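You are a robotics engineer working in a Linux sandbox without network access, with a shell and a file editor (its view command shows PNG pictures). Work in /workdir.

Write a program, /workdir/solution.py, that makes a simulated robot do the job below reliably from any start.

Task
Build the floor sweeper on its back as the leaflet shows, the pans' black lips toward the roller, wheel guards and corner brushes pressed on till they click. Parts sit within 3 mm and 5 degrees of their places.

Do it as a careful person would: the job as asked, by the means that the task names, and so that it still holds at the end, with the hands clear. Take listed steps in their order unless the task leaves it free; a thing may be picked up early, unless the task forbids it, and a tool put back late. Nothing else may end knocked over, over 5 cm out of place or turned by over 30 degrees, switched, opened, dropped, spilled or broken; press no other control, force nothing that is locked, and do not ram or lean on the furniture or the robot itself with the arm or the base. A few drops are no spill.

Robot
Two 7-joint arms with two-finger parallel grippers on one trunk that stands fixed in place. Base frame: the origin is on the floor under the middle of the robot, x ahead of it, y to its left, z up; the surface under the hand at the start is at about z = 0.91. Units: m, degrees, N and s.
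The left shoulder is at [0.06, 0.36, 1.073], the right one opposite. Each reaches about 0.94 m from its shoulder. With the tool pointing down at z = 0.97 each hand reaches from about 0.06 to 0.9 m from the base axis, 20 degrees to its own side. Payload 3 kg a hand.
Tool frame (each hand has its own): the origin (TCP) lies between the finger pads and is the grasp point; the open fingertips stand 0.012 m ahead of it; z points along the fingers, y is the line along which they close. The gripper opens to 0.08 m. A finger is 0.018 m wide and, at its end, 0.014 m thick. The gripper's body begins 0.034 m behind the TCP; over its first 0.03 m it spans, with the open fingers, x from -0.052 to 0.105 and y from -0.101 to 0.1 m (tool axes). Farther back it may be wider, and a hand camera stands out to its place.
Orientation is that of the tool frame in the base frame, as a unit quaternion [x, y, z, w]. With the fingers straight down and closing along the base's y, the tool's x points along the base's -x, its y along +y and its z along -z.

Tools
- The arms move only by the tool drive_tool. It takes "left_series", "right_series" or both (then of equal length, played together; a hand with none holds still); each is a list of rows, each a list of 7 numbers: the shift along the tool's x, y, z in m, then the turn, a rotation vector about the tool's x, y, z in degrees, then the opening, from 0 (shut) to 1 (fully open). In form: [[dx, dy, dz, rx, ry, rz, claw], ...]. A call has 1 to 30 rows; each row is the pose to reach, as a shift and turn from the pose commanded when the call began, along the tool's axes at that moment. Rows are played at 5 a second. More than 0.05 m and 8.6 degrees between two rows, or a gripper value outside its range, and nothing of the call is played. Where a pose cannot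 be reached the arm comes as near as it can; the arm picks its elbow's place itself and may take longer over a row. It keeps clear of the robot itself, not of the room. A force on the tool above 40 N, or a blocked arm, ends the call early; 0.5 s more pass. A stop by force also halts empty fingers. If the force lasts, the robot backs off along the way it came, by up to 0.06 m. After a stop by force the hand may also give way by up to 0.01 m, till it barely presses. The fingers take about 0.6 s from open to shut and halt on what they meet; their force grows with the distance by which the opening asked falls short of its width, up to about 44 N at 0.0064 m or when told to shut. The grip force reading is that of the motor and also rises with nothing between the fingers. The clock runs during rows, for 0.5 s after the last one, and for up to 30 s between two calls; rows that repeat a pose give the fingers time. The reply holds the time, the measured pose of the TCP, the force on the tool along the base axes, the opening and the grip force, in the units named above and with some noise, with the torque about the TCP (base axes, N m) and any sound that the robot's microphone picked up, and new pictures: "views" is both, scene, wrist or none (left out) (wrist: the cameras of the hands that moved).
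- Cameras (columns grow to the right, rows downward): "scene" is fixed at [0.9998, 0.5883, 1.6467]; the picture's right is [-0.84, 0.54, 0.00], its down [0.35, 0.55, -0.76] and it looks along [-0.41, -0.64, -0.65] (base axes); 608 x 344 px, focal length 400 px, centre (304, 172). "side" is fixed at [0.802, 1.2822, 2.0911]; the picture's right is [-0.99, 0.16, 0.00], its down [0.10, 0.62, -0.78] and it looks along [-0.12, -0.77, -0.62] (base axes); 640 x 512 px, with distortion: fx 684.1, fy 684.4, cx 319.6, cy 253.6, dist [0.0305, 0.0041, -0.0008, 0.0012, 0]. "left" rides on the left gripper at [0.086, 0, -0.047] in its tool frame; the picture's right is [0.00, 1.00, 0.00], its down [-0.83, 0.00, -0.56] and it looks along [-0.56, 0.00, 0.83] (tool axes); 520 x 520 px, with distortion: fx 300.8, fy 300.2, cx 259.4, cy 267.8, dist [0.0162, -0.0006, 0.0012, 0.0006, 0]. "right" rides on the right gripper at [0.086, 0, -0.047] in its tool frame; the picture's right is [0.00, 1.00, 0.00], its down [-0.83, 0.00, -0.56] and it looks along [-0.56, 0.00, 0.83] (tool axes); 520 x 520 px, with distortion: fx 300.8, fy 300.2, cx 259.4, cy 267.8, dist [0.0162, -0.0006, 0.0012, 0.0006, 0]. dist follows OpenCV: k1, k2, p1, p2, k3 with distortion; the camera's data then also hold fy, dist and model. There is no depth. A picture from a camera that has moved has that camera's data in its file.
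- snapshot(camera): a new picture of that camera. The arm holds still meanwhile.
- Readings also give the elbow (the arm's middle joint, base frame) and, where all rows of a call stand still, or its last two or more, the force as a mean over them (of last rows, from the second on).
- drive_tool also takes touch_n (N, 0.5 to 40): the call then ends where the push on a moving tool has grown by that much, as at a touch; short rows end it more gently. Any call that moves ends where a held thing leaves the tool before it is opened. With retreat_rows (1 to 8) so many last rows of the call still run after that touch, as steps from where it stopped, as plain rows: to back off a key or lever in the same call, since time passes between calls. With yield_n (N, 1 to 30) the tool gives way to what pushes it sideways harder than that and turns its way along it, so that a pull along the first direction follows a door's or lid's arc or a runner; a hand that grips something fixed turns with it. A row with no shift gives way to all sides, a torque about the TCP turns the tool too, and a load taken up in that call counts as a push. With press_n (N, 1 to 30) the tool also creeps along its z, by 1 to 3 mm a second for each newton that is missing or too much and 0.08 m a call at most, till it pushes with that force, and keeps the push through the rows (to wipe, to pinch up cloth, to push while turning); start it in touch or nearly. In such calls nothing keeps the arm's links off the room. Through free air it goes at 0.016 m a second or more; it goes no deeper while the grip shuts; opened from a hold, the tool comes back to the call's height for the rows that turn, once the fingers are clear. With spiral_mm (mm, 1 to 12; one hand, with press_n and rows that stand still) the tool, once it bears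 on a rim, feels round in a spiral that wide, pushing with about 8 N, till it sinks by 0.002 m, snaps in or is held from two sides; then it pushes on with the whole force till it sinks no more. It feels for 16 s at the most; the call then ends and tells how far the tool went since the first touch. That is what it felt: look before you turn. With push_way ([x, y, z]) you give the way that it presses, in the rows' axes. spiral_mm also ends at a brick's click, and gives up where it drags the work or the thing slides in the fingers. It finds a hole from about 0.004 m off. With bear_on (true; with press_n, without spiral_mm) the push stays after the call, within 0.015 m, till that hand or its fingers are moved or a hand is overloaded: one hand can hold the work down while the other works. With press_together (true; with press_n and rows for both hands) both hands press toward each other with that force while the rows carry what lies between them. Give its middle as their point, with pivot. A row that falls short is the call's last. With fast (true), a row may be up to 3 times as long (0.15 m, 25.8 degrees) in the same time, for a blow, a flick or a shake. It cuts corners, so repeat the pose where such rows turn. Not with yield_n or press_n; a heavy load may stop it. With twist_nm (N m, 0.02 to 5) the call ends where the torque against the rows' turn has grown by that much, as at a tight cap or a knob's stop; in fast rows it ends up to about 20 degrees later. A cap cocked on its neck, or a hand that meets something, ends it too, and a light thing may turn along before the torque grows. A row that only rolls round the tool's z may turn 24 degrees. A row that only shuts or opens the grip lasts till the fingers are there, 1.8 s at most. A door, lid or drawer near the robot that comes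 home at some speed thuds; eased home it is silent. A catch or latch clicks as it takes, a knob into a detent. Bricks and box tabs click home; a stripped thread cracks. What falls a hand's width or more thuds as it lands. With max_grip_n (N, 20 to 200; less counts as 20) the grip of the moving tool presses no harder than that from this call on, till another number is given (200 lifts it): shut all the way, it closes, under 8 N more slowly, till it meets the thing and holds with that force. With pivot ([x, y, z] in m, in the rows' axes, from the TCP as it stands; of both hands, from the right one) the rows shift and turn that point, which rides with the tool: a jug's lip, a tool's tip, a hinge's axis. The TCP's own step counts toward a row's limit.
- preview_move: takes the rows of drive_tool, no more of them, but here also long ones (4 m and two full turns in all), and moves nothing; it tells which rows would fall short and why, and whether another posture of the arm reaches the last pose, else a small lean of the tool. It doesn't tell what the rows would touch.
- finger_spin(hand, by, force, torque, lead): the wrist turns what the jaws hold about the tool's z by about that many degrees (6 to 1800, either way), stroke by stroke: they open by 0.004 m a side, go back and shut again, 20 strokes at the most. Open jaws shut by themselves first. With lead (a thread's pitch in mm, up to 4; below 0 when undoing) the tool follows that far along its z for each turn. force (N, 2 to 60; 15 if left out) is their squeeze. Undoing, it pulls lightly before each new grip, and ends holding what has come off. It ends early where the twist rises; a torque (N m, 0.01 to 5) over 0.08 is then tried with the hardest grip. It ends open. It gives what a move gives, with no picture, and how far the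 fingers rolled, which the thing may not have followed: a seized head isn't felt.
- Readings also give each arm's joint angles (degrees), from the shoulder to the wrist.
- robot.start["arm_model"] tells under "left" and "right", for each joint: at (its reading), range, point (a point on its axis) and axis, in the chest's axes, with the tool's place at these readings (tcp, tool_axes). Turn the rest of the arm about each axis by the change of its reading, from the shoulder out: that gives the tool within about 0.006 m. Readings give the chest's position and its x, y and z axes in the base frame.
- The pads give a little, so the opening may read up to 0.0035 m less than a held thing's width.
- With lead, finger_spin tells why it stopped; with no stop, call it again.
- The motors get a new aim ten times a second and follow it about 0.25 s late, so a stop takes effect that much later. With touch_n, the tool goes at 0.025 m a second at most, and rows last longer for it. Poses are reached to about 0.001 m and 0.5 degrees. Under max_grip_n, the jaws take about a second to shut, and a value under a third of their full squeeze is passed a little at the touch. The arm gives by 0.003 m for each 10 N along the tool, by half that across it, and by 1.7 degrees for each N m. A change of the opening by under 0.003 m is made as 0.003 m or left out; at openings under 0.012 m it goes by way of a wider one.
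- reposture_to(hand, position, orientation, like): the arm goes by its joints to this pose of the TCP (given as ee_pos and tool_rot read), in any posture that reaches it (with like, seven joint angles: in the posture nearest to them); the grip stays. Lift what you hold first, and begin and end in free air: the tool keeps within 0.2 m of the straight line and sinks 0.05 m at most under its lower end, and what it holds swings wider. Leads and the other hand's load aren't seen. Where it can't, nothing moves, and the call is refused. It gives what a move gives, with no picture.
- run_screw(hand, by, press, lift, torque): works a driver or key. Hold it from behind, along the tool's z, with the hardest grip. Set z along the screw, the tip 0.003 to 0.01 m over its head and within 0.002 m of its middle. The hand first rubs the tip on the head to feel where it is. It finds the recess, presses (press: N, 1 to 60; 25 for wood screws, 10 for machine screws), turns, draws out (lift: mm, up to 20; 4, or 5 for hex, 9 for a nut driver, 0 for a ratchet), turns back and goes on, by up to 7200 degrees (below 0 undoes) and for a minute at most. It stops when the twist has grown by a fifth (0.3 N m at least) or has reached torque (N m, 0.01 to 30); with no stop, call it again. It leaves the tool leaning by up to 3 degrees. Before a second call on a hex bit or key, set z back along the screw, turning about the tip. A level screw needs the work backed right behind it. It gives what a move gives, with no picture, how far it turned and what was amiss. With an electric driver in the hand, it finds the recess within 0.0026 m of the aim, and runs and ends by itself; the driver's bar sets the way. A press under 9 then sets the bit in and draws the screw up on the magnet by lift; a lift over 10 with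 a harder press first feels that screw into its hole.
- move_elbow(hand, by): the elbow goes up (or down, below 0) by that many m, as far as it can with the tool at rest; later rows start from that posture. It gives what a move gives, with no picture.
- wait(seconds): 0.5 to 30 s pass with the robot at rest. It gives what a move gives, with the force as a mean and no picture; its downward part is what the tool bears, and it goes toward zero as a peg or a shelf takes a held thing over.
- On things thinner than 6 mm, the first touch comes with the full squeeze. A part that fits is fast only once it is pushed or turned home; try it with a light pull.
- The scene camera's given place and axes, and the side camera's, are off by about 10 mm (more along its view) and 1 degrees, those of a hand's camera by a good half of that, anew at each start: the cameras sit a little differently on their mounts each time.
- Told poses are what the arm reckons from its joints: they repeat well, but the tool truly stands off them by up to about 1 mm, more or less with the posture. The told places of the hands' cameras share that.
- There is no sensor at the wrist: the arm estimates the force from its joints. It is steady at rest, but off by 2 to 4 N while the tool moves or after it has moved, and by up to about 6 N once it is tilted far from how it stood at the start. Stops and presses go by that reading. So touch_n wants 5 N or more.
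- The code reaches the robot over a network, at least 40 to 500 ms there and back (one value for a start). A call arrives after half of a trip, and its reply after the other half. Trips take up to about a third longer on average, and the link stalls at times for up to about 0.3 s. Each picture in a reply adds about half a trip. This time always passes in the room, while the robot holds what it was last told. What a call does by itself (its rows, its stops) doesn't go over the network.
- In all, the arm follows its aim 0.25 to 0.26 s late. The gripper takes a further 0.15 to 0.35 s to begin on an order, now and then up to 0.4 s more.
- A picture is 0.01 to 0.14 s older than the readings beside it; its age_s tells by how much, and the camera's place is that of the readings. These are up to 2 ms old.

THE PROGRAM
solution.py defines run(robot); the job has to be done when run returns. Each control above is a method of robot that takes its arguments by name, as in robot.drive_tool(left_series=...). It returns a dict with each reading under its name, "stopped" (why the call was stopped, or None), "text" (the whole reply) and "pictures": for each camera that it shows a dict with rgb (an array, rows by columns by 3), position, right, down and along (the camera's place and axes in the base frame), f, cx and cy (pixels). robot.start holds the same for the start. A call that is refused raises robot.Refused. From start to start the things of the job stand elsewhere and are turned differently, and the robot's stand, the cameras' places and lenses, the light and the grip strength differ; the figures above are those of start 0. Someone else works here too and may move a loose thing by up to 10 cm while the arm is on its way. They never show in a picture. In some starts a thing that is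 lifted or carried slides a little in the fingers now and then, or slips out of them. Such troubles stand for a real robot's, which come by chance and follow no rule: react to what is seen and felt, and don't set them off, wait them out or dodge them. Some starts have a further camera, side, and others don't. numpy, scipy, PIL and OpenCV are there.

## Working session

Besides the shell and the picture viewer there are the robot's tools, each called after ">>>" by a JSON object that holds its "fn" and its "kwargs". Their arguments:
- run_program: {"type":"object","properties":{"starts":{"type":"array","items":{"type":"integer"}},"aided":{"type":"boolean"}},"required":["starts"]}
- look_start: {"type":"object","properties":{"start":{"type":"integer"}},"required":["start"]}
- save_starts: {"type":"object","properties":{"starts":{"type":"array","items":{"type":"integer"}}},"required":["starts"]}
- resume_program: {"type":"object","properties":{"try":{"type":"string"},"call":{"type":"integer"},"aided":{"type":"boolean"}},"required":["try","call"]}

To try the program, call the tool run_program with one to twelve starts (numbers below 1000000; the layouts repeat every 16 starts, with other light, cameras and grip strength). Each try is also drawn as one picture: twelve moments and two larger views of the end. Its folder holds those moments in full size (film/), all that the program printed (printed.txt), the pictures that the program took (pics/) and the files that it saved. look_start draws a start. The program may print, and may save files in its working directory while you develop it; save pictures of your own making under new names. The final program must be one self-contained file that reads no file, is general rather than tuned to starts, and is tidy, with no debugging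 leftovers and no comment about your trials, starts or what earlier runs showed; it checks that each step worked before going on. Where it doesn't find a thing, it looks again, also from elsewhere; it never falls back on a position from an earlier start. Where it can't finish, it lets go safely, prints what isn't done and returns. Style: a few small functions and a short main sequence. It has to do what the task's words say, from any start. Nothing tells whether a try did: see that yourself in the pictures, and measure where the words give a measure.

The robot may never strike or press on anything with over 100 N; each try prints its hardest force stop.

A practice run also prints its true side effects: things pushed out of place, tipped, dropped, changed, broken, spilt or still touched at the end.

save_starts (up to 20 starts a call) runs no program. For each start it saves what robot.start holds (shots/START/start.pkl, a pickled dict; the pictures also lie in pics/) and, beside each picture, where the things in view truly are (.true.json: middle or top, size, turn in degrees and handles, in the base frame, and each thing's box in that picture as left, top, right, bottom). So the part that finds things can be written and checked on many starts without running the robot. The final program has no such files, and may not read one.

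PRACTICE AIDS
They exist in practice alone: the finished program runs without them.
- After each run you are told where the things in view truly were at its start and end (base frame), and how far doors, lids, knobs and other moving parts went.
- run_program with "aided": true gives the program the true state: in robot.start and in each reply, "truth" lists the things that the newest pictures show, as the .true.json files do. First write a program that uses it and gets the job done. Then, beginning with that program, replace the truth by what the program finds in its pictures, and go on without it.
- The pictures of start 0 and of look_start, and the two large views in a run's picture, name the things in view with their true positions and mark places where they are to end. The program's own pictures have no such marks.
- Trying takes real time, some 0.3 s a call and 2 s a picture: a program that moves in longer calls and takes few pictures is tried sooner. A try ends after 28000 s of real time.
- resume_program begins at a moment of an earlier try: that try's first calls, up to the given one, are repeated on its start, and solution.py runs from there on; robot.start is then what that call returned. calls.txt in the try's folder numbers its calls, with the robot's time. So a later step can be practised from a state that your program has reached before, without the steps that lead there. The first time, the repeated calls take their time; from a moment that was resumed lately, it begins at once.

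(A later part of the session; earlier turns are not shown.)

```bash
cd /workdir && cat src/d_arm.py src/e_plan.py
```

```text
# ---------------------------------------------------------------- arms

DOWN = turn(y=180)
OPEN = 0.08
STRETCH = 0.7185  # from shoulder to wrist
FELL_SHORT = "it fell short"
PARKED_JOINTS = [-70, -45, 0, 153, 0, 70, 0]
HAND = [Solid([(a * x, b * y, z) for x, y, z in ((15, 93, -34.5), (18, 98, -37), (19, 101, -43), (22, 102, -70), (32, 100, -110))
               for a in (1, -1) for b in (1, -1)], "vague"),
        box((-52, -20), 17, (-80, -42), "vague"), box((70, 107), 16, (-84, -47), "vague")]


@functools.cache
def fingers(width, margin=0.0):
    """The two fingers at an opening, in the tool's frame."""
    inner = width / MM / 2
    rings = [(12 + margin, 9, 14), (-5, 9, 14.5), (-20, 11, 22), (-36, 11, 25)]
    return mirrored([Solid([(side * (half + margin), y, z) for z, half, thick in pair for side in (1, -1)
                            for y in (inner - margin, inner + thick + margin)], "vague")
                     for pair in itertools.pairwise(rings)], 1)


def skin(solids):
    """Points on the edges of solids, and on their faces toward z."""
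    x, y = np.mgrid[-110:110:7, -110:110:7].reshape(2, -1) * MM
    points = np.vstack([rows for s in solids for rows in (s.corners, s.edges[::2, :3], np.c_[x, y, s.top(np.eye(4), x, y)])])
    return points[np.isfinite(points[:, 2])]


@functools.cache
def jaws_skin(width):
    return skin(fingers(width))


HAND_SKIN = skin(HAND)


def stance(point, yaw, lean=(0, 0, 0)):
    """A tool's pose: a yaw, 0 with the camera toward -x, then a lean from straight down as a rotation vector."""
    return shift(*point) @ turn(z=yaw) @ turn(*lean) @ DOWN


def yaw_and_lean(pose):
    axis = np.cross([0, 0, -1], pose[:3, 2])
    lean = unit(axis) * np.degrees(np.arctan2(np.linalg.norm(axis), -pose[2, 2]))
    yaw = heading((turn(*-lean) @ pose @ DOWN)[:3, 0])
    return yaw, moved(turn(z=-yaw), lean)


class Arm:
    def __init__(self, robot, side):
        self.robot, self.side = robot, side
        self.outward = 1 if side == "left" else -1
        self.shoulder = np.add(robot.start["chest position"], robot.start["arm_model"][side]["point"][1])
        self.read(robot.start)
        self.aim, self.opening, self.heard = self.pose, OPEN, ""
        self.told_mount = inverse(self.pose) @ camera_pose(robot.start["pictures"][side])
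        self.mount = self.told_mount
        self.load, self.held, self.span, self.origin = None, None, None, None

    def read(self, reply):
        self.pose = shift(*reply[self.side + "_ee_pos"])
        self.pose[:3, :3] = Rotation.from_quat(reply[self.side + "_tool_rot"]).as_matrix()
        self.width = reply[self.side + "_width"]
        self.reply = reply

    def holds(self):
        return self.load is not None and 0.6 < self.width / (self.span * MM) < 1.4

    def body(self):
        """Points on the hand and on what it holds, in the tool's frame."""
        load = [moved(self.held, solid.edges[:, :3]) for solid in SHAPES[self.load.kind]] if self.load else []
        return np.vstack([HAND_SKIN, jaws_skin(round(self.width, 3)), *load])

    def wrist(self, poses):
        """For poses: the wrist's distance from the shoulder, and the last joint's angle from its middle."""
        x, y, z = np.einsum("...ij,...i->j...", poses[..., :3, :3], poses[..., :3, 3] - self.shoulder)
        return np.hypot(np.hypot(x, y) - 0.088, z - 0.207), (heading((-x, -y)) - 180 + 45 * self.outward) % 360 - 180

    def reaches(self, poses):
        distance, twist = self.wrist(poses)
        return (0.235 < distance) & (distance < STRETCH) & (abs(twist) < 154)

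    def drawn_to(self, pose, nearest=0.0):
        """The pose, shifted level toward or away from the shoulder as far as the arm's length asks."""
        outward = unit((at(pose) - self.shoulder) * (1, 1, 0))
        for _ in range(4):
            distance = self.wrist(pose)[0]
            pose = shift(*outward * (np.clip(distance, nearest, STRETCH - 0.2 * MM) - distance)) @ pose
        return pose

    def between(self, start, goal, pace):
        """Poses along the straight way to the goal, turning the way that the last joint allows."""
        (yaw_a, lean_a), (yaw_b, lean_b) = yaw_and_lean(start), yaw_and_lean(goal)
        swing = heading(at(goal) - self.shoulder) - heading(at(start) - self.shoulder)
        rough = self.wrist(goal)[1] - self.wrist(start)[1] + swing
        spin = rough + (yaw_b - yaw_a - rough + 180) % 360 - 180
        count = int(max(apart(start, goal) / pace, (abs(spin) + np.linalg.norm(lean_b - lean_a)) / 7.5)) + 1
        return [stance(at(start) + k * (at(goal) - at(start)), yaw_a + k * spin, lean_a + k * (lean_b - lean_a))
                for k in np.arange(1, count + 1) / count]

    def path(self, *poses, pace=0.04):
        return [pose for a, b in itertools.pairwise(poses) for pose in self.between(a, b, pace)]

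    def play(self, poses, **options):
        """Drives through poses, a row for each. Returns why it did not get to the end, or None."""
        patience = 0 if "press_n" in options else 2
        while poses:
            origin, batch, poses = inverse(self.aim), self.between(self.aim, poses[0], 0.045) + poses[1:22], poses[22:]
            rows = [[*to_steps(origin @ pose).tolist(), self.opening / OPEN] for pose in batch]
            self.read(self.robot.drive_tool(**{self.side + "_series": rows}, **options))
            self.heard += str(self.reply.get("heard", ""))
            miss = to_steps(inverse(batch[-1]) @ self.pose)
            off = max(np.linalg.norm(miss[:3]) / (1.5 * MM), np.linalg.norm(miss[3:]))
            stopped = self.reply["stopped"]
            # Rows count from the commanded pose, which is not told; it lies between the asked and the measured one.
            self.aim = self.pose if stopped or off > 1 else batch[-1] @ from_steps(0.4 * miss)
            if stopped or off > 3 and not patience:
                return stopped or FELL_SHORT
            if off > 3:
                note("short", from_steps(miss))
                poses, patience = batch[-1:] + poses, patience - 1
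        return None

    def move(self, *goals, pace=0.04, **options):
        return self.play(self.path(self.aim, *goals, pace=pace), **options)

    def press(self, force, rows=10, **options):
        """Pushes straight down with a force."""
        return self.play([self.aim] * rows, press_n=force, push_way=(-self.aim[2, :3]).tolist(), **options)

    def grip(self, opening):
        self.opening = opening
        self.play([self.aim] * 2)

    def view(self, picture):
        margin = 8 if self.mount is self.told_mount else 1.5
        tool = camera_pose(picture) @ inverse(self.told_mount)
        return View(picture, tool @ self.mount, tool, [(fingers(round(self.width, 3), margin), tool)])

    def look(self):
        view = self.view(self.robot.snapshot(camera=self.side)["pictures"][self.side])
        if self.load:
            self.load.pose = view.tool @ self.held
        return view

    def parked(self):
        bearing = 70 * self.outward
        return stance(self.shoulder + moved(turn(z=bearing), (0.32, 0, 0.02)), bearing)

    def unwind(self):
        """Rises over everything, and goes to a posture in which no joint is near its end."""
        pose = shift(z=0.2) @ self.parked()
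        self.move(self.drawn_to(shift(z=at(pose)[2] - at(self.aim)[2]) @ self.aim))
        turned = Rotation.from_matrix(pose[:3, :3]).as_quat().tolist()
        self.read(self.robot.reposture_to(hand=self.side, position=at(pose).tolist(), orientation=turned, like=PARKED_JOINTS))
        note("unwound", self.side, self.reply[self.side + "_joint angles"], inverse(pose) @ self.pose, self.reply["stopped"])
        self.aim = self.pose


# ---------------------------------------------------------------- the parts and how to hold them

class Trouble(Exception):
    """A step went wrong in a way that calls for a new look and a new try."""


@dataclass(eq=False)
class Thing:
    """Something on the counter; seat is its pose in the housing's frame once it is built in."""
    kind: str
    pose: np.ndarray
    seat: np.ndarray = None
    clicked: bool = False
    fell: bool = False
    tried: list = field(default_factory=list)  # the arms that have gone for it, with the tool's pose


class Relief:
    """How high things stand on the counter round the housing, on a millimetre grid."""

    def __init__(self, housing, things):
        self.to_grid = shift(0.75, 0.5) @ turn(z=-heading(housing[:3, 0])) @ shift(*-at(housing)[:2], -COUNTER_Z)
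        heights = np.zeros((1100, 1500), np.float32)
        for solids, pose in things:
            for solid in solids:
                cells = np.clip(moved(self.to_grid @ pose, solid.corners)[:, 1::-1] / MM, 0, np.subtract(heights.shape, 1))
                area = tuple(slice(int(low), int(high) + 1) for low, high in zip(cells.min(0), cells.max(0)))
                y, x = np.mgrid[area] * MM
                heights[area] = np.maximum(heights[area], solid.top(self.to_grid @ pose, x, y))
        self.swollen = [cv2.dilate(heights, cv2.getStructuringElement(cv2.MORPH_ELLIPSE, (n, n))) for n in (3, 11)]

    def room(self, pose, points):
        """How far points at a pose are above everything, if that were 1 mm wider, and if it were 5 mm wider."""
        x, y, z = moved(self.to_grid @ pose, points).T
        rows, columns = np.clip(y / MM + 0.5, 0, 1099).astype(int), np.clip(x / MM + 0.5, 0, 1499).astype(int)
        return [(z - heights[rows, columns]).min() for heights in self.swollen]

    def rest(self, spots, points):
        """For spots on the counter, how high a body with these points round its middle comes to rest over each."""
        cells = (moved(self.to_grid, spots)[:, None, :2] + (points @ self.to_grid[:3, :3].T)[:, :2]) / MM
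        return (sample(self.swollen[0], cells) - points[:, 2]).max(1)


def seats(xs, ys, z, yaw=0):
    return [shift(x * MM, y * MM, z * MM) @ turn(z=yaw) for x in xs for y in ys]


def up_to(limit, step):
    return np.arange(-limit, limit + step / 2, step)


ENDS = (turn(z=0), turn(z=180))


@dataclass
class Kind:
    """How a kind of part is held and where it goes; in mm and degrees in its own frame."""
    seats: list  # its places in the housing's frame
    depth: float  # how far above its seat it can first meet the housing
    perch: float  # how far above its seat it stays at the least if it has missed the way in
    ends: tuple  # two points of it that tell whether it is down
    width: float  # what the fingers close on, along its y
    tips: float  # how low the fingertips may go
    twins: tuple = ENDS  # turns that leave it looking the same
    offsets: tuple = (0,)  # places along its x where it may be held
    leans: tuple = (0,)  # turns of the tool about its y
    rolls: tuple = (0,)  # turns of the tool about its x, which the closing fingers make it follow
    clicks: bool = False


LONG = ((-85, 0, 0), (85, 0, 0))
KINDS = {
    "comb": Kind(seats([0], [0], 4), 36, 3.5, LONG, 11.5, 1.5, ENDS, up_to(80, 10), up_to(40, 5), up_to(12, 2)),
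    "roller": Kind(seats([0], [0], 34.5), 10, 7.5, LONG, 41.5, -8, ENDS, up_to(60, 15), up_to(40, 5), up_to(42, 1)),
    "pan": Kind(seats([0], [58.5], 4) + seats([0], [-58.5], 4, 180), 36, 5, LONG, 7.5, 37.5,
                ENDS[:1], up_to(10, 10), up_to(30, 5), up_to(6, 3)),
    "wheel": Kind(seats([-105.5, 105.5], [58, -58], 32, 90), 15, 6.5, ((0, -17, 0), (0, 17, 0)), 14, 10,
                  tuple(end @ turn(y=a) for end in ENDS for a in up_to(30, 15))),
    "guard": Kind(seats([-105.5, 105.5], [0], 40), 16, 6.5, ((0, -40, 0), (0, 40, 0)), 32.5, 5.5, leans=up_to(20, 10), clicks=True),
    "brush": Kind(seats([-105, 105], [115, -115], 32), 9, 6.5, ((0, 0, 0), (0, 0, 0)), 35, 8.5,
                  tuple(turn(z=a) for a in range(0, 360, 15)), leans=up_to(30, 10), clicks=True),
}
LEDGES = seats([-105.5, 105.5], [30, -30], 40)  # where the comb can lie across the walls for a new grip
SPARE = 7 * MM
HOVER = 55 * MM

# A plan takes a part as if it were turned by twin, with the tool at grasp in that frame, to a target in the
# housing's frame, or with none to a free spot. With a skew, the closing fingers only swing the part by that angle.
Plan = namedtuple("Plan", "cost arm part width twin grasp target skew", defaults=[None] * 6 + [0])
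NO_PLAN = Plan(np.inf)


def opening_for(width, skew=0):
    return round((width + abs(skew) / 2) * MM + SPARE, 3)


def gap(kind, pose, other):
    """How far the ends of a part at one pose are from its ends at another, as two vectors."""
    ends = np.array(KINDS[kind].ends) * MM
    return min((moved(pose, ends) - moved(other, way) for way in (ends, ends[::-1])), key=np.linalg.norm)


def about(point, rotation):
    return shift(*point) @ rotation @ shift(*-np.array(point))


@functools.cache
def grasps(kind):
    """The ways to hold a part, as (cost, the tool's pose in the part's frame), the plainest first."""
    spec, ways = KINDS[kind], []
    for offset, lean, end, higher in itertools.product(spec.offsets, spec.leans, ENDS, (0, 1.5, 3, 4.5)):
        pose = turn(y=lean) @ end @ DOWN
        height = spec.tips + higher - moved(pose, [(-9, 0, 12), (9, 0, 12)])[:, 2].min()
        ways.append((abs(offset) / 20 + abs(lean) / 10 + higher ** 2 / 6, shift(offset * MM, 0, height * MM) @ pose))
    return sorted(ways, key=first)


@functools.cache
def ways_round(kind, offset, skew):
    """The turns of a part that the fingers may take it as having, and their costs."""
    spec, is_round = KINDS[kind], kind == "roller"
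    point = (offset, 0, 0 if is_round else (spec.tips + 4) * MM)
    turns = [twin @ about(point, turn(z=skew) @ turn(x=roll)) for twin in spec.twins for roll in spec.rolls]
    return np.array(turns), np.tile(np.abs(spec.rolls) / (20 if is_round else 4), len(spec.twins))


def hazard(pose, jaws, relief):
    """How near the hand comes to things at a pose and on its way there; infinite if it would meet them."""
    hand, wide_hand = np.min([relief.room(pose @ shift(z=-back), HAND_SKIN) for back in (0, 0.02, HOVER)], axis=0)
    tips, wide_tips = relief.room(pose, jaws) if hand > 0.7 * MM else (0, 0)
    return 8 * MM / hand + (wide_hand < 0) + 0.5 * (wide_tips < 0) if tips > 0.7 * MM else np.inf


def easiest(arm, poses, costs, limit, jaws, relief):
    """Of some poses with their costs, the least awkward one that stays under a limit, as (cost, index)."""
    distance, twist = arm.wrist(poses)
    costs = costs + (twist / 150) ** 2 + 3 * (1 + poses[:, 2, 2]) + ramp(distance, 0.7, 0.72)
    costs += 3 * ~arm.reaches(shift(z=HOVER) @ poses)
    costs[~(arm.reaches(poses) & arm.reaches(poses @ shift(z=-0.01)))] = np.inf
    best = np.inf, 0
    for index in np.argsort(costs):
        if costs[index] >= min(best[0], limit):
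            break
        best = min(best, (costs[index] + hazard(poses[index], jaws, relief), index))
    return best


def staleness(part, arm, poses):
    """A cost for tool poses that are like those with which an arm has gone for a part before."""
    return 1.5 * sum(abs(poses - pose).max((1, 2)) < 0.3 for hand, pose in part.tried if hand is arm)


def plan(bench, part, targets, relief, skew=0):
    """The best arm and grasp to take a part from where it lies to one of the targets."""
    best, width = NO_PLAN, KINDS[part.kind].width
    jaws = jaws_skin(opening_for(width, skew))
    places = np.array([target @ twin for target in targets for twin in KINDS[part.kind].twins])
    for (cost, grasp), arm in itertools.product(grasps(part.kind), bench.arms):
        turns, costs = ways_round(part.kind, grasp[0, 3], skew)
        cost += 0.7 * (arm is not bench.active)
        if cost < best.cost:
            poses = part.pose @ turns @ grasp
            cost, take = easiest(arm, poses, cost + costs + staleness(part, arm, poses), best.cost, jaws, relief)
        if cost < best.cost:
            cost, place = easiest(arm, bench.housing.pose @ places @ grasp, cost, best.cost, jaws, relief)
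        if cost < best.cost:
            best = Plan(cost, arm, part, width, turns[take], grasp, places[place], skew)
    return best


def free_seats(bench, kind):
    taken = [part.seat for part in bench.all(kind) if part.seat is not None]
    return [seat for seat in KINDS[kind].seats if all(apart(seat, other) > 0.01 for other in taken)]


def plan_fitting(bench, parts):
    """The best move for one of some like parts: straight to a seat, else by way of a ledge or a swing."""
    kind, reliefs = parts[0].kind, [(part, bench.relief(part)) for part in parts]
    ways = [[plan(bench, part, [seat], relief) for seat in free_seats(bench, kind)] for part, relief in reliefs]
    rows, columns = linear_sum_assignment([[min(way.cost, 100) for way in row] for row in ways])
    best = min((ways[row][column] for row, column in zip(rows, columns)), key=first)
    for (part, relief), skews in itertools.product(reliefs, ((0,), (15, -15), (10, -10, 20, -20))):
        if best is NO_PLAN:
            targets = LEDGES if kind == "comb" else free_seats(bench, kind)
            best = min((plan(bench, part, targets, relief, skew) for skew in skews), key=first)
    return best
```

```bash
cd /workdir && cat src/f_bench.py src/g_fallen.py
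```

```text
# ---------------------------------------------------------------- the bench

CRUISE = 74 * MM
CEILING = COUNTER_Z + 0.18


def raised(arm, pose, body=None):
    """The pose, lifted until the hand and its load pass over all parts."""
    lowest = moved(pose, arm.body() if body is None else body)[:, 2].min()
    return arm.drawn_to(shift(z=max(COUNTER_Z + CRUISE - lowest, 0)) @ pose)


class Bench:
    """What is known of the counter, and the arms that work at it."""

    def __init__(self, robot):
        self.robot = robot
        self.arms = [Arm(robot, side) for side in ("left", "right")]
        self.active = None
        self.housing = Thing("housing", None)
        self.things = [self.housing]
        self.astray = []  # parts that have to be found anew, with their last known poses

    def all(self, kind):
        return [thing for thing in self.things if thing.kind == kind]

    def solids(self, *but):
        return [(SHAPES[thing.kind], thing.pose) for thing in self.things if thing not in but]

    def relief(self, *but):
        return Relief(self.housing.pose, self.solids(*but, *(arm.load for arm in self.arms)))

    def set_housing(self, pose):
        self.housing.pose = pose
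        for thing in self.things:
            if thing.seat is not None:
                thing.pose = pose @ thing.seat

    def mislay(self, part):
        if part in self.things and part.seat is None:
            self.things.remove(part)
            self.astray.insert(0, part)

    def by_turn(self):
        return sorted(self.arms, key=lambda arm: arm is not self.active)

    def use(self, arm):
        """Makes room for an arm by parking the other."""
        if self.active not in (None, arm):
            self.travel(self.active, self.active.parked())
        self.active = arm

    def route(self, arm, goal):
        """Poses that rise, pass over the parts and clear of tall things, and come down at the goal."""
        body, relief, frame = arm.body(), self.relief(), self.housing.pose

        def drawn_in(pose, x=None):
            u, v, w = moved(inverse(frame), at(pose))
            return shift(*moved(frame, (u if x is None else x, min(v, -0.03), w)) - at(pose)) @ pose

        start, end, routes = raised(arm, arm.aim), raised(arm, goal), []
        straight, pace = arm.path(start, end), 0.012 if arm.load else 0.04
        bowed = arm.drawn_to(straight[len(straight) // 2], 0.32)
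        for stops in ([], [bowed], [drawn_in(start)], [drawn_in(end)], [drawn_in(start), drawn_in(end)],
                      [drawn_in(start, 0)], [drawn_in(end, 0)], [drawn_in(start, 0), drawn_in(end, 0)]):
            poses = np.array([raised(arm, pose, body) for pose in arm.path(start, *stops, end, pace=pace)])
            room = min(min(relief.room(pose, body)[1] for pose in poses), 10 * MM)
            cramped = (arm.wrist(poses)[0] < min(0.29, arm.wrist(start)[0], arm.wrist(end)[0]) - MM).sum()
            routes.append((room - 10 * MM * (~arm.reaches(poses)).sum() - 0.3 * MM * cramped, list(poses)))
            if routes[-1][0] >= 10 * MM:
                break
        return arm.path(arm.aim, start) + max(routes, key=first)[1] + arm.path(end, goal)

    def travel(self, arm, goal):
        stopped = arm.play(self.route(arm, goal))
        if stopped == FELL_SHORT:
            note("stuck", inverse(goal) @ arm.pose, arm.reply["text"])
            arm.unwind()
            stopped = arm.play(self.route(arm, goal))
        if stopped:
            note("stuck", inverse(goal) @ arm.pose, arm.reply["text"])
            raise Trouble(f"the {arm.side} arm was stopped on its way: {stopped}")

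    def vantage(self, arm, target, turns, pitches, height=0.17):
        """The first free pose from which a hand's camera sees the target, or None."""
        relief, toward = self.relief(), heading(target - arm.shoulder)
        for pitch, yaw in itertools.product(pitches, turns):
            pose = stance((0, 0, 0), toward + yaw, (0, -pitch, 0))
            eye, sight = moved(pose, at(arm.mount)), moved(pose, (-0.45, 0, 0.89))
            pose = shift(*target - eye + sight * (COUNTER_Z + height + eye[2] - target[2]) / sight[2]) @ pose
            if arm.reaches(pose) and relief.room(pose, arm.body())[1] > 0.03:
                return pose
        return None

    def inspect(self, arm, target, turns=(0, 40, -40), pitches=(-20, -10, 0, 10, 20, 30), height=0.17):
        """A list with a view of the target, which is empty if the arm cannot get one."""
        pose = self.vantage(arm, target, turns, pitches, height)
        if pose is None:
            return []
        self.use(arm)
        self.travel(arm, pose)
        return [arm.look()]


# ---------------------------------------------------------------- the first look round

def glimpse_housing(bench):
    """The housing's rough place from the fixed cameras, with its y away from the robot."""
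    picture = bench.robot.snapshot(camera="scene")["pictures"]["scene"]
    pose = search([View(picture, camera_pose(picture))], MARKS["housing"], shift(0.55, 0, COUNTER_Z), (0.6, 0.9),
                  range(0, 180, 5), 1, 8 * MM)[0][1]
    return pose if pose[:2, 1] @ at(pose)[:2] > 0 else pose @ turn(z=180)


def solve_mount(arm, views, fits, housing):
    """The camera's mount and the housing's pose that agree best with fits from several sides, and the errors."""
    corners = np.array([(x, y, 0.04) for x in (-0.1, 0.1) for y in (-0.1, 0.1)])
    seen = [moved(inverse(view.camera) @ found.pose, corners) for view, found in zip(views, fits)]

    def poses(x):
        return arm.told_mount @ from_steps(x[:6]), housing @ shift(*x[6:8]) @ turn(z=x[8])

    def errors(x):
        mount, pose = poses(x)
        return np.array([moved(v.tool @ mount, points) - moved(pose, corners) for v, points in zip(views, seen)]) / MM

    x = least_squares(lambda x: np.r_[errors(x).ravel(), x[:3] / 0.01, x[3:6]], np.zeros(9), loss="cauchy",
                      x_scale=[MM] * 3 + [0.1] * 3 + [MM] * 2 + [0.1]).x
    return *poses(x), np.sqrt((errors(x) ** 2).mean((1, 2)))


def calibrate(bench, arm):
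    """Measures how a hand's camera sits, from views of the housing. Returns them, or none if they disagree."""
    views, shape, housing = [], SHAPES["housing"], bench.housing.pose
    for yaw, pitch in ((0, -15), (0, 15), (-60, -10), (-110, -10), (30, 10), (70, -25), (110, -10), (150, -10)):
        target = moved(housing, (0, 0, 0.03))
        yaw += heading(housing[:3, 1]) - heading(target - arm.shoulder)
        views += bench.inspect(arm, target, [yaw], [pitch], 0.175)
        if len(views) == 1:
            housing = search(views, MARKS["housing"], housing, (0.3, 0.3), up_to(15, 3), 1, 4 * MM)[0][1]
    if len(views) < 3:
        return []
    guesses = [search([view], MARKS["housing"], housing, (0.22, 0.22), up_to(8, 2), 1, 4 * MM)[0][1] for view in views]
    fits = [fit([v], shape, guess, (10, 10, 10, 1.5, 1.5, 3), windows=(20, 14, 10, 6, 3, 2)) for v, guess in zip(views, guesses)]
    for _ in range(2):
        good = [k for k in range(len(fits)) if fits[k].score > 0.75 * max(found.score for found in fits)]
        arm.mount, housing, errors = solve_mount(arm, [views[k] for k in good], [fits[k] for k in good], housing)
        views = [arm.view(view.picture) for view in views]
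        fits = [fit([view], shape, housing, (3, 3, 3, 1, 1, 1), windows=(8, 5, 3, 2)) for view in views]
    note("calibrated", arm, housing, errors, fits)
    if len(errors) < 3 or np.median(errors) > 1 or np.median([found.score for found in fits]) < 0.6:
        return []
    bench.set_housing(housing)
    return views


# Where a thing's own frame lies from the frame of its marks, and the step between the turns that are tried.
RESTS = {"roller": [shift(z=21 * MM)], "pan": [end @ shift(y=25 * MM) for end in ENDS]}
YAW_STEPS = {"comb": 3, "pan": 3, "rack": 4, "cradle": 4, "guard": 5, "roller": 6, "brush": 180}
HOLDERS = {"rack": [("wheel", place) for place in seats((-114, -38, 38, 114), [0], 32)], "cradle": [("roller", shift(z=30 * MM))]}
FLAT = (5, 5, 0.4, 0.3, 0.3, 4)
SNUG = (2, 2, 1, 0.5, 0.5, 1.5)
NEARBY = grid(x=up_to(12, 1.5), y=up_to(12, 1.5), yaw=up_to(6, 1.5))
CLOSE = grid(x=up_to(3, 1), y=up_to(3, 1))


def doubt_of(kind, doubt):
    """A doubt without the turn that leaves a round part as it is."""
    axis = {"roller": 3, "wheel": 4, "brush": 5}.get(kind)
    return [0.01 if k == axis else value for k, value in enumerate(doubt)]


def shown(view, kind, pose):
    """The share of a thing at a pose that lies in a view, clear of the fingers."""
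    pixels, inside = view.project(moved(pose, np.vstack([solid.corners for solid in SHAPES[kind]])))
    return np.mean(inside * sample(view.clear, pixels[None])[0])


def worth(view, kind, pose):
    """How well a view shows a thing at a pose: whole, from above and from near."""
    return shown(view, kind, pose) ** 3 * unit(at(pose) - at(view.camera))[2] ** 2 / apart(view.camera, pose)


def measure(views, kind, guess, doubt, others, trials=NEARBY):
    """Fits a thing in the two views that show it best. Returns the better pose with their mean score."""
    worths = np.array([worth(view, kind, guess) for view in views])
    fits = [hunt(views[k], SHAPES[kind], guess, guess @ trials, doubt_of(kind, doubt), others, 1)
            for k in np.argsort(-worths)[:2] if worths[k] >= 0.5 * worths.max()]
    return max(fits, key=lambda found: found.score)._replace(score=np.mean([found.score for found in fits]))


def is_there(kind, seen, margin=0.0):
    return seen.score > (0.35 if kind == "brush" else 0.5) + margin


def is_free(relief, kind, pose):
    """Whether nothing known stands where this thing is to be."""
    tops = np.vstack([(solid.corners + solid.middle) / 2 for solid in SHAPES[kind]])
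    return relief.room(pose, tops)[0] > -2 * MM


def missing(bench, kind):
    return (len(KINDS[kind].seats) if kind in KINDS else 1) - len(bench.all(kind))


def discover(bench, views, kind):
    """Adds the missing things of a kind to the bench, as far as the views show them lying on the counter."""
    relief, found = bench.relief(), []
    for merit, place in search(views, MARKS[kind], bench.housing.pose @ shift(y=0.08), (0.55, 0.33),
                               range(-90, 90, YAW_STEPS[kind]), missing(bench, kind) + 4, 3 * MM):
        for guess in (place @ rest for rest in RESTS.get(kind, [np.eye(4)])):
            if merit > 0.1 and is_free(relief, kind, guess):
                loads = [(SHAPES[part], guess @ where) for part, where in HOLDERS.get(kind, [])]
                seen = measure(views, kind, guess, FLAT, bench.solids() + loads)
                found.append((merit * seen.score, seen))
    note("discover", bench, kind, found)
    for merit, seen in sorted(found, key=first, reverse=True):
        if merit > 0.08 and is_there(kind, seen) and missing(bench, kind) and is_free(bench.relief(), kind, seen.pose):
            bench.things.append(Thing(kind, seen.pose))


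def unpack(bench, views, holder):
    """Adds the parts that lie in a holder to the bench."""
    for kind, place in HOLDERS[holder.kind]:
        guess = holder.pose @ place
        if missing(bench, kind) and all(apart(guess, part.pose) > 0.02 for part in bench.all(kind)):
            seen = measure(views, kind, guess, SNUG, bench.solids(), CLOSE)
            note("discover", bench, kind, [(seen.score, seen)])
            if seen.score > 0.4:
                bench.things.append(Thing(kind, seen.pose))


def take_stock(bench, views):
    """Looks in the views for whatever is still missing."""
    for kind in (*HOLDERS, "guard", "pan", "comb", "brush", "roller"):
        if missing(bench, kind):
            discover(bench, views, kind)
        for holder in bench.all(kind) if kind in HOLDERS else []:
            unpack(bench, views, holder)


def look_over(bench, arm, turns):
    """Views of the counter round the housing, where this arm is the nearest."""
    spots = [(-0.26, -0.1), (-0.26, 0.03), (-0.26, 0.16), (-0.03, 0.18), (0, -0.15),
             (0.2, -0.1), (0.34, -0.1), (0.34, 0.05), (0.33, 0.22), (0.18, 0.13)]
    targets = [moved(bench.housing.pose, (x, y, 0.02)) for x, y in spots]
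    return [view for target in targets if arm is min(bench.arms, key=lambda a: np.linalg.norm(a.shoulder - target))
            for view in bench.inspect(arm, target, turns)]


def look_at_leaflet(bench, arm):
    """Finds the tall things behind the housing, from three views side by side."""
    frame, views = bench.housing.pose, []
    for x in (-0.06, 0.06, 0.18):
        poses = [stance(moved(frame, (x, y, 0.17)), heading(frame[:3, 1]), (0, -30, 0)) for y in (0, 0.05, -0.06, 0.1)]
        for pose in [pose for pose in poses if arm.reaches(pose)][:1]:
            bench.travel(arm, pose)
            views.append(arm.look())
    bench.things.append(Thing("leaflet", find_leaflet(views, frame)))
    merit, pose = search(views, MARKS["bottle"], frame @ shift(y=0.25), (0.55, 0.25), [0], 1, 5 * MM)[0]
    if merit > 0.4:
        bench.things.append(Thing("bottle", pose))
    return views


def survey(bench):
    """Calibrates the hands that reach the housing, and finds everything on the counter."""
    for arm in bench.arms:
        arm.move(shift(z=min(CEILING - at(arm.pose)[2], 0)) @ arm.pose)
    bench.housing.pose = glimpse_housing(bench)
    bench.arms.sort(key=lambda arm: np.linalg.norm(arm.shoulder - at(bench.housing.pose)))
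    bench.active, views = bench.arms[1], []
    bench.arms = [arm for arm in bench.arms if np.linalg.norm(arm.shoulder - at(bench.housing.pose)) < 0.85]
    for arm in bench.arms:
        views += calibrate(bench, arm)
        if not bench.all("leaflet"):
            views += look_at_leaflet(bench, arm)
        views += look_over(bench, arm, (0, 40, -40))
    note("views", bench, views)
    take_stock(bench, views)


# ---------------------------------------------------------------- parts that have fallen

# How a fallen part can lie: its turns about the upright, its pitches, the sets of rolls between which it topples,
# and the roll from which it surely settles the right way up.
Tumble = namedtuple("Tumble", "yaws pitches rolls steady")
TUMBLES = {
    "comb": Tumble(up_to(42, 3), up_to(42, 3), [[-30, 0, 30], [90], [180], [270]], 40),
    "roller": Tumble(up_to(60, 4), up_to(32, 4), [[0]], 180),
    "pan": Tumble(up_to(40, 4), up_to(32, 4), [up_to(30, 7.5), [80, 90, 100], [145, 160], [205, 220], [260, 270, 280]], 35),
    "wheel": Tumble(range(0, 360, 15), [0], [[0], [20, 30, 40], [50, 58, 66], [75, 85]], 0),
    "guard": Tumble(up_to(40, 4), up_to(40, 8), [up_to(20, 4)], 45),
    "brush": Tumble(range(0, 360, 15), [0], [[0, 12, 24], [65, 77, 90], [135, 150], [170]], 25),
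}
ASKEW = (4, 4, 4, 6, 4, 4)


def points_of(kind):
    """Points on a part's edges, from its middle; and that middle."""
    points = np.vstack([rows for solid in SHAPES[kind] for rows in (solid.corners, solid.edges[:, :3])])
    middle = (points.min(0) + points.max(0)) / 2
    return points - middle, middle


def below(part):
    return moved(part.pose, points_of(part.kind)[1]) * (1, 1, 0) + (0, 0, COUNTER_Z)


def roll_of(pose):
    return heading((pose[2, 2], pose[2, 1]))


def is_level(pose):
    return pose[2, 2] > 0.9995


def is_toppled(part):
    return part.kind not in ("roller", "guard") and abs(roll_of(part.pose)) > 35


def resting(relief, kind, spots, turns):
    """For each spot on the counter, the pose in which a part lies lowest over it with one of these turns."""
    points, middle = points_of(kind)
    points = (points - 2 * MM * np.sign(points))[::len(points) // 120 + 1]
    heights = np.array([relief.rest(spots, moved(pose, points)) for pose in turns])
    poses = turns[heights.argmin(0)]
    poses[:, :3, 3] = spots + np.outer(heights.min(0) + 2 * MM, (0, 0, 1))
    return poses @ shift(*-middle)


def likely_rests(views, relief, part, centre, rolls):
    """A few different poses round a spot, with these rolls, in which the views seem to show a part."""
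    tumble, steps, found = TUMBLES[part.kind], grid(x=up_to(54, 3), y=up_to(54, 3))[:, :3, 3], []
    spots = centre + steps[np.linalg.norm(steps, axis=1) < 0.055]
    for yaw in heading(part.pose[:3, 0]) + np.array(tumble.yaws):
        turns = np.array([turn(z=yaw) @ turn(y=pitch) @ turn(x=roll) for pitch in tumble.pitches for roll in rolls])
        trials = resting(relief, part.kind, spots, turns)
        usual = shift(*centre + (0, 0, 0.03)) @ turns[len(turns) // 2] @ shift(*-points_of(part.kind)[1])
        merits = sum(rate(view, SHAPES[part.kind], usual, trials, count=80)[0] for view in views)
        found += [(merits[k], trials[k]) for k in np.argsort(-merits)[:30]]
    note("coarse", rolls, found)
    rests = []
    for _, pose in sorted(found, key=first, reverse=True):
        if len(rests) < 6 and all(np.linalg.norm(gap(part.kind, pose, other), axis=1).max() > 0.009 for other in rests):
            rests.append(pose)
    return rests


def find_fallen(bench, views, part, centre):
    """The best fit of a part in a free seat, or in any way in which it could lie round a spot."""
    kind, relief, soft, fits = part.kind, bench.relief(), [copy.copy(view) for view in views], []
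    for view in soft:
        view.image = blurred(view.image, 1.5)
    guesses = [pose for rolls in TUMBLES[kind].rolls for pose in likely_rests(soft, relief, part, centre, rolls)]
    for guess in guesses + [bench.housing.pose @ seat for seat in free_seats(bench, kind)]:
        pose, score = fit(views, SHAPES[kind], guess, doubt_of(kind, FLAT if is_level(guess) else ASKEW), bench.solids(), (8, 5, 3, 2))
        fits.append(Fit(pose, score * min(sum(shown(view, kind, pose) for view in views) / 2, 1)))
    note("fallen", bench, views, part, centre, fits)
    return max(fits, key=lambda found: found.score * (1 + 0.08 * found.pose[2, 2] + 0.05 * is_level(found.pose)))


def rescues(part):
    """Ways to hold a part as it lies, as (width, the tool's poses in its frame, their costs)."""
    (points, middle), is_long = points_of(part.kind), KINDS[part.kind].ends is LONG
    spins = {"wheel": [turn(y=a) for a in up_to(50, 25)], "brush": [turn(z=a) for a in up_to(50, 25)]}.get(part.kind, [])
    for across in np.eye(3)[1:] if is_long else [spin[:3, 0] for spin in spins]:
        frame, along = shift(*middle), unit(np.cross(across, part.pose[2, :3]))
        frame[:3, :3] = np.column_stack([along, across, np.cross(along, across)])
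        height = (points @ frame[:3, 2]).max() + 3 * MM if is_long else 0
        ways = np.array(list(itertools.product((0, 40, -40) if is_long else (0,), (0, 3, 6), up_to(30, 5), (0, 180))))
        poses = np.array([frame @ shift(x * MM, 0, height + z * MM) @ turn(y=lean) @ turn(z=end) @ DOWN for x, z, lean, end in ways])
        slant = abs(ways[:, 2]) / 10 if is_long else np.degrees(np.arccos(-poses[:, 2, 2])) / 10
        yield np.ptp(points @ across) / MM, poses, abs(ways[:, 0]) / 40 + ways[:, 1] / 4 + slant


def plan_rescue(bench, part):
    """The best arm and grasp to take a part that cannot go to a seat from where it lies."""
    best, relief = NO_PLAN, bench.relief(part)
    for (width, holds, costs), arm in itertools.product(rescues(part), bench.arms):
        poses = part.pose @ holds
        costs = costs + staleness(part, arm, poses) + 0.7 * (arm is not bench.active)
        cost, index = easiest(arm, poses, costs, best.cost, jaws_skin(opening_for(width)), relief)
        if cost < best.cost:
            best = Plan(cost, arm, part, width, np.eye(4), holds[index])
    return best


def plan_release(bench, arm):
    """A pose for the held part over a free spot of the counter, as upright and as low as the hand allows."""
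    part, relief, hand = arm.load, bench.relief(), np.vstack([HAND_SKIN, jaws_skin(round(arm.width, 3))])
    (points, middle), best = points_of(part.kind), (np.inf, part.pose)
    ground = grid(x=up_to(points[:, 0].max() / MM + 10, 6), y=up_to(points[:, 1].max() / MM + 20, 6))[:, :3, 3]
    for place, yaw in itertools.product(bench.housing.pose @ grid(x=up_to(270, 30), y=range(-50, 220, 20)), range(0, 360, 30)):
        place = place @ turn(z=yaw)
        cost = np.linalg.norm(at(place) - below(part)) / 0.1 + min(-relief.room(place, ground)[1] / MM, 5)
        for left in roll_of(arm.origin) * np.arange(0, 0.8, 0.1) if cost < best[0] else ():
            pose = place @ turn(x=left) @ shift(*-middle)
            tool = pose @ inverse(arm.held)
            rise = shift(z=max(5 * MM - relief.room(tool, hand)[1], -relief.room(pose, points + middle)[0]))
            drop = moved(rise @ pose, points + middle)[:, 2].min() - COUNTER_Z
            total = cost + drop / (8 * MM) + (arm.wrist(rise @ tool)[1] / 100) ** 2
            total += abs(left) / 20 + 8 * ramp(abs(left) - TUMBLES[part.kind].steady, 0, 20)
            if total < best[0] and tool[2, 2] < -0.5 and arm.reaches(rise @ tool) and arm.reaches(raised(arm, rise @ tool)):
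                best = total, rise @ pose
    return best[1]
```

```bash
cd /workdir && cat x/debug.py x/drop.py t36.py t37.py t35.py dev.py ed.py ev.py; ls /tmp/st_*.pkl
```

```text
import pickle, time, sys
LOG = open("log.txt", "w", buffering=1)
def fmt(T):
    s = to_steps(T); return '[%.1f %.1f %.1f | %.2f %.2f %.2f]' % (*s[:3] * 1000, *s[3:])
def say(*a): print(*a, file=LOG)
COUNT = itertools.count()
LAST = [None, None]
def keep(tag, view, things, others, truth=()):
    k = next(COUNT)
    pic = dict(view.picture); pic["rgb"] = LAST[1] if view is LAST[0] else cv2.imencode(".png", pic["rgb"])[1]
    if view is not LAST[0]: LAST[:] = view, k
    names = {id(v): n for n, v in SHAPES.items()}
    pickle.dump(dict(tag=tag, pic=pic, camera=view.camera, tool=view.tool, blind=[([(s.corners / MM) for s in ss], T) for ss, T in view.blind],
                     things=things, truth=list(truth), others=[(names[id(s)], T) for s, T in others]), open("k%03d_%s.pkl" % (k, tag), "wb"))
    return k
def note(what, *a):
    if what == "calibrated":
        arm, H, misses, fits = a
        say("cal", arm.side, fmt(inverse(arm.told_mount) @ arm.mount), fmt(H), misses.round(2), [round(float(f.score), 2) for f in fits])
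    elif what == "discover":
        b, kind, found = a
        say("  ", kind, *["%.2f/%.2f(%d,%d)" % (m, f.score, *(at(inverse(b.housing.pose) @ f.pose)[:2] * 1000)) for m, f in sorted(found, key=first, reverse=True)[:7]])
    elif what == "views":
        b, views = a
        for v in views: keep("survey", v, [(t.kind, t.pose) for t in b.things], [])
        say("views", len(views), [(t.kind, fmt(inverse(b.housing.pose) @ t.pose)) for t in b.things[1:]])
    elif what == "coarse":
        pass
    elif what == "fallen":
        b, views, part, centre, fits = a
        fits = sorted(fits, key=lambda f: -f.score); mid = points_of(part.kind)[1]
        ks = [keep("fallen_" + part.kind, v, [(part.kind, fits[0].pose), (part.kind, part.pose)], b.solids(), TRUTH) for v in views] if fits[0].score > 0.3 or not FAR[0] else []
        loc = lambda p: tuple((moved(inverse(b.housing.pose), p) * 1000).round().astype(int).tolist())
        say("fallen", part.kind, ks, "round", loc(centre), *["%.2f%s r%d" % (f.score, loc(moved(f.pose, mid)), roll_of(f.pose)) for f in fits[:4]],
            "T", [(loc(t["centre"]), t["tilt"]) for t in TRUTH if t["name"].endswith(part.kind) and np.linalg.norm(np.subtract(t["centre"], centre)) < 0.15])
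    elif what == "fit":
        view, kind, guess, found, others = a
        f = sys._getframe(2); f = f.f_back if f.f_code.co_name == "<listcomp>" else f; tag = f.f_code.co_name.split("_")[-1].replace("housing", f.f_code.co_name[:4])
        k = keep(tag + "_" + kind, view, [(kind, found.pose), (kind, guess)], others, TRUTH)
        mid = moved(found.pose, (0, 0, MID[kind] * MM)); tr = [np.subtract(t["centre"], mid) for t in TRUTH if t["name"].endswith(kind)]
        d = min(tr, key=np.linalg.norm) @ found.pose[:3, :3] * 1000 if tr else None
        say("   k%d" % k, tag, kind, "%.2f" % found.score, fmt(inverse(guess) @ found.pose), "" if d is None else "T%s" % d.round().astype(int))
    else:
        say(what, *[fmt(x) if isinstance(x, np.ndarray) and x.shape == (4, 4) else round(x, 4) if isinstance(x, float) else x for x in a])
MID = dict(comb=4.5, roller=0, pan=24, wheel=0, guard=7, brush=12, housing=24.5, rack=18)
TRUTH = []
FAR = [False]
_run = run
class Spy:
    def __init__(s, robot): s.r = robot; s.start = robot.start; s.Refused = robot.Refused
    def __getattr__(s, n): return getattr(s.r, n)
    def snapshot(s, **k):
        r = s.r.snapshot(**k); t = r.get("truth")
        if t: TRUTH[:] = t["things"] if isinstance(t, dict) and "things" in t else [x for v in t.values() for x in (v["things"] if isinstance(v, dict) else v)] if isinstance(t, dict) else t
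        return r
    def drive_tool(s, **k):
        r = s.r.drive_tool(**k); st = r["stopped"]
        if r.get("heard"): say("      HEARD", r["heard"])
        if st and "as much as was asked" not in st: say("      STOP", r["clock"], st[:260])
        if "spiral_mm" in k: say("      SPIRAL", [l for l in r["text"].split("\n") if not l.startswith(("left", "right", "chest", "clock"))])
        return r
def run(robot): _run(Spy(robot))


import random, traceback
RNG = random.Random()
DROP = [None]
DROPPED = set()
_lift, _drive = lift, Spy.drive_tool
CHANCE = dict(comb=0.6, roller=0.6, pan=0.35, wheel=0.3, guard=0.35, brush=0.3)
def lift(bench, way):
    key = way.part.kind, len(free_seats(bench, way.part.kind))
    DROP[0] = None
    if key not in DROPPED and RNG.random() < CHANCE[key[0]]:
        DROP[:] = ["carry", bench, way.arm, way.part.kind]
    DROPPED.add(key)
    return _lift(bench, way)
def drive(s, **k):
    names = [f.name for f in traceback.extract_stack()]
    key = [n for n in k if n.endswith("_series")][0]; rows = k[key]
    if DROP[0] in names and len(rows) > 4 and "check_hold" not in names:
        _, bench, arm, kind = DROP
        cut = RNG.randrange(max(len(rows) - 6, 0), len(rows) - 2) if DROP[0] == "lift" else RNG.randrange(0, len(rows) - 2)
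        say("SABOTAGE", kind, DROP[0], cut, len(rows)); DROP[0] = None
        rows = [r[:6] + [r[6] if i < cut else (arm.width + 0.005) / OPEN] for i, r in enumerate(rows[:cut + 4])]
        _drive(s, **{key: rows})
        r = _drive(s, **{key: [[0, 0, 0, 0, 0, 0, 0]] * 5}); r["stopped"] = "the held thing left the tool"
        s.snapshot(camera="scene"); seen = list(TRUTH); s.snapshot(camera=arm.side)
        seen += [t for t in TRUTH if t["centre"] not in [u["centre"] for u in seen]]
        for t in seen:
            if t["name"].endswith(kind) or kind == "comb" and "comb" in t["name"]:
                say("   LANDED", (moved(inverse(bench.housing.pose), t["centre"]) * 1000).round(), "yaw", t["yaw"], "tilt", t["tilt"], t["foot_top_z"])
        return r
    return _drive(s, **k)
Spy.drive_tool = drive
_build = build
def build(bench):
    for _ in range(5):
        _build(bench)
        if not unfinished(bench): return
        kind = unfinished(bench)[0]; say("GAVE UP", kind)
        put_back(bench)
        for p in bench.all(kind):
            if p.seat is not None: p.clicked = True
        if free_seats(bench, kind):
            seat = free_seats(bench, kind)[0]
            if not missing(bench, kind): bench.things.remove([p for p in bench.all(kind) if p.seat is None][-1])
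            bench.things.append(Thing(kind, bench.housing.pose @ seat, seat, True))
from t23 import *
def load(run):
    s=int(run.split('start')[1]); th=pickle.load(open('/tmp/st_%s.pkl'%run,'rb'))
    r=R(); r.start=pickle.load(open(f'shots/{s%16}/start.pkl','rb')); b=Bench(r); b.housing.pose=th[0][1]; b.things+=[Thing(k,T) for k,T in th[1:]]; b.active=b.arms[0]; return b
if __name__=='__main__':
    b=load(sys.argv[1]); H=b.housing.pose; c=b.all('comb')[0]; arm=b.arms[1]
    L=b.all('leaflet')[0]
    rel={'sheet':Relief(H,[(SHAPES['leaflet'][:1],L.pose)]),'wall':Relief(H,[(SHAPES['leaflet'][1:],L.pose)])}
    for k in('bottle','roller','cradle','housing'): rel[k]=Relief(H,[(SHAPES[k],t.pose) for t in b.all(k)])
    for off in (80,70,60):
      for end in ENDS:
        for lean in range(-5,50,5):
            pose=turn(y=lean)@end@DOWN; h=1.5+3-moved(pose,[(-9,0,12),(9,0,12)])[:,2].min(); T=c.pose@shift(off*MM,0,h*MM)@pose
            d,tw=arm.wrist(T)
            if d<0.73: print(off,'end',int(end[0,0]),'lean',lean,'dist %.0f tw %.0f'%(d*1000,tw),{k:round(min(r.room(T@shift(z=-bk),HAND_SKIN)[0] for bk in(0,.02,HOVER))*1000) for k,r in rel.items()})
from t36 import *
b=load(sys.argv[1]); H=b.housing.pose; c=b.all('comb')[0]; arm=b.arms[1]; rel=b.relief(c)
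rels={k:Relief(H,[(SHAPES[k],t.pose) for t in b.all(k)]) for k in('leaflet','bottle','roller','cradle','housing')}
for skew in range(-40,41,10):
    out=[]
    for off,end,lean,roll,hi in itertools.product((80,70,60,50),ENDS,range(10,45,5),(-12,-6,0,6,12),(0,3)):
        pose=turn(y=lean)@end@DOWN; h=1.5+hi-moved(pose,[(-9,0,12),(9,0,12)])[:,2].min()
        T=c.pose@about((off*MM,0,5.5*MM),turn(z=skew)@turn(x=roll))@shift(off*MM,0,h*MM)@pose
        d,tw=arm.wrist(T); d2=arm.wrist(T@shift(z=-.01))[0]
        if max(d,d2)<STRETCH and abs(tw)<154:
            r=np.min([rel.room(T@shift(z=-bk),HAND_SKIN) for bk in(0,.02,HOVER)],0)*1000; tips=rel.room(T,jaws_skin(opening_for(11.5,skew)))[0]*1000
            if tips>.7: out.append((min(r[0],5)+min(r[1],5)/10,off,int(end[0,0]),lean,roll,hi,round((STRETCH-d)*1000),r.round().tolist(),T))
    out.sort(key=first,reverse=True); print(skew,sum(o[0]>0.7 for o in out),*[o[1:-1] for o in out[:3]],{k:round(r.room(out[0][-1],HAND_SKIN)[0]*1000) for k,r in rels.items()} if out else '')
from t23 import *
def state0(run):
    s=int(run.split('start')[1]); L=open(f'runs/{run}/log.txt').read()
    fs=sorted(glob.glob(f'runs/{run}/k*.pkl')); fs=[f for f in fs[:60] if 'survey' in f]; n=0
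    while n<len(fs) and int(fs[n].split('/k')[1][:3])==n: n+=1
    vs=[loadk(f) for f in fs[:n]]; th=vs[0].things
    r=R(); r.start=pickle.load(open(f'shots/{s%16}/start.pkl','rb')); b=Bench(r); b.housing.pose=th[0][1]; b.things+=[Thing(k,T) for k,T in th[1:]]
    b.active=b.arms[0]; take_stock(b,vs); return b,vs
if __name__=='__main__':
  for run in sys.argv[1:]:
    b,vs=state0(run); H=b.housing.pose; c=b.all('comb')[0]; pickle.dump([(t.kind,t.pose) for t in b.things],open('/tmp/st_%s.pkl'%run,'wb'))
    print(run,[(a.side,(moved(inverse(H),a.shoulder)*1000).round()) for a in b.arms])
    for t in b.things: print('  ',t.kind,fmt(inverse(H)@t.pose)) if t.kind in('comb','leaflet','bottle','roller') else 0
    for drop in ([],['bottle'],['leaflet'],['roller'],['roller','cradle']):
        rel=b.relief(c,*[t for t in b.things if t.kind in drop])
        for tg in (LEDGES,):
            P=plan(b,c,tg,rel); print('  ',drop,round(P.cost,1),P.arm and (P.arm.side,fmt(P.grasp),fmt(P.twin)),flush=True)
import glob,json,pickle,cv2,numpy as np,time
from mont import mont
exec(''.join(open(f).read() for f in sorted(glob.glob('/workdir/src/[a-y]_*.py'))))
def loadpic(f):
    p=json.load(open(f[:-4]+'.json')); p['rgb']=cv2.imread(f)[...,::-1].copy(); return p
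def draw(view,things,others=(),zoom=1.0,g=0.75,crop=None):
    im=(np.clip(view.image[...,::-1]*0.8,0,1)**g*255).astype(np.uint8)
    im=cv2.resize(im,None,fx=zoom,fy=zoom,interpolation=cv2.INTER_CUBIC); allp=[]
    for s,T in things:
        E=outline(view,s,T,[o for o in things if o[1] is not T]+list(others)); pts=E.points
        if not len(pts): continue
        f,a,c=find_edges(view,E,T,3); px=view.project(moved(T,pts))[0]; m=abs(((f-px)*a).sum(1)); allp.append(px)
        for p,mm,cc in zip(px,m,c):
            cv2.circle(im,tuple(int(round(((q+.5)*zoom-.5)*16)) for q in p),16,(0,255,0) if mm<1.0 and cc>.5 else (0,255,255) if mm<1.5 and cc>.3 else (255,0,255),-1,cv2.LINE_AA,4)
    if crop and allp:
        c=(np.vstack(allp).mean(0)*zoom).astype(int); c=np.clip(c,crop//2,np.array(im.shape[1::-1])-crop//2); im=im[c[1]-crop//2:c[1]+crop//2,c[0]-crop//2:c[0]+crop//2]
    return np.ascontiguousarray(im)
def fmt(T):
    s=to_steps(T); return '[%.1f %.1f %.1f | %.2f %.2f %.2f]'%(*s[:3]*1000,*s[3:])
def truth(i):
    th={}
    for c in ('scene','side','left','right'):
        for f in glob.glob(f'/workdir/shots/{i%16}/pics/000_{c}.true.json'):
            for t in json.load(open(f))['things']: th[(t['name'],tuple(t['centre']))]=t
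    o={}
    for t in th.values():
        k=t['name'].split()[-1]; o.setdefault(k,[]).append(shift(*t['centre'][:2],0.91)@turn(z=t['yaw']))
    return o
def loadk(f):
    d=pickle.load(open(f,'rb')); p=d['pic']; 
    if isinstance(p['rgb'],int): p['rgb']=pickle.load(open(glob.glob(f.rsplit('/',1)[0]+'/k%03d_*'%p['rgb'])[0],'rb'))['pic']['rgb']
    p['rgb']=cv2.imdecode(p['rgb'],1)
    v=View(p,d['camera'],d['tool'],[([Solid(c,'vague') for c in ss],T) for ss,T in d['blind']]); v.tag=d['tag']
    v.things=d['things']; v.truth=d.get('truth'); v.others=[(SHAPES[k],T) for k,T in d['others']]; return v
def kf(run,k): return glob.glob(f'/workdir/runs/{run}/k{k:03d}_*.pkl')[0]
def sub(f,a,b):
    f=f if '/' in f else [g for g in __import__('glob').glob('/workdir/src/'+f+'_*.py')][0]
    s=open(f).read(); assert s.count(a)==1,(f,s.count(a),a); open(f,'w').write(s.replace(a,b))
def cut(f,a,b,new):
    f=f if '/' in f else [g for g in __import__('glob').glob('/workdir/src/'+f+'_*.py')][0]
    s=open(f).read(); i=s.index(a); j=s.index(b,i+1) if b else len(s); open(f,'w').write(s[:i]+new+s[j:])
import sys,glob,re
from lg import compact
# ev.py RUNGLOB [n before] [pattern]: only the lines round troubles
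n=int(sys.argv[2]) if len(sys.argv)>2 else 6
pat=sys.argv[3] if len(sys.argv)>3 else 'TROUBLE|STOP|thud'
for d in sorted(glob.glob('/workdir/runs/'+sys.argv[1]+('' if sys.argv[1][-1]=='/' else '*'))):
    L=compact(d); keep=set(); print('==',d.strip('/').split('/')[-1],len(L),open(d+'/printed.txt').read().strip().split('\n')[-1][:100])
    for i,l in enumerate(L):
        if re.search(pat,l): keep|=set(range(max(0,i-n),i+1))
    last=-1
    for i in sorted(keep):
        if i!=last+1 and n: print('...')
        print(i,L[i][:220]); last=i
/tmp/st_018_start37.pkl
/tmp/st_020_start69.pkl
```

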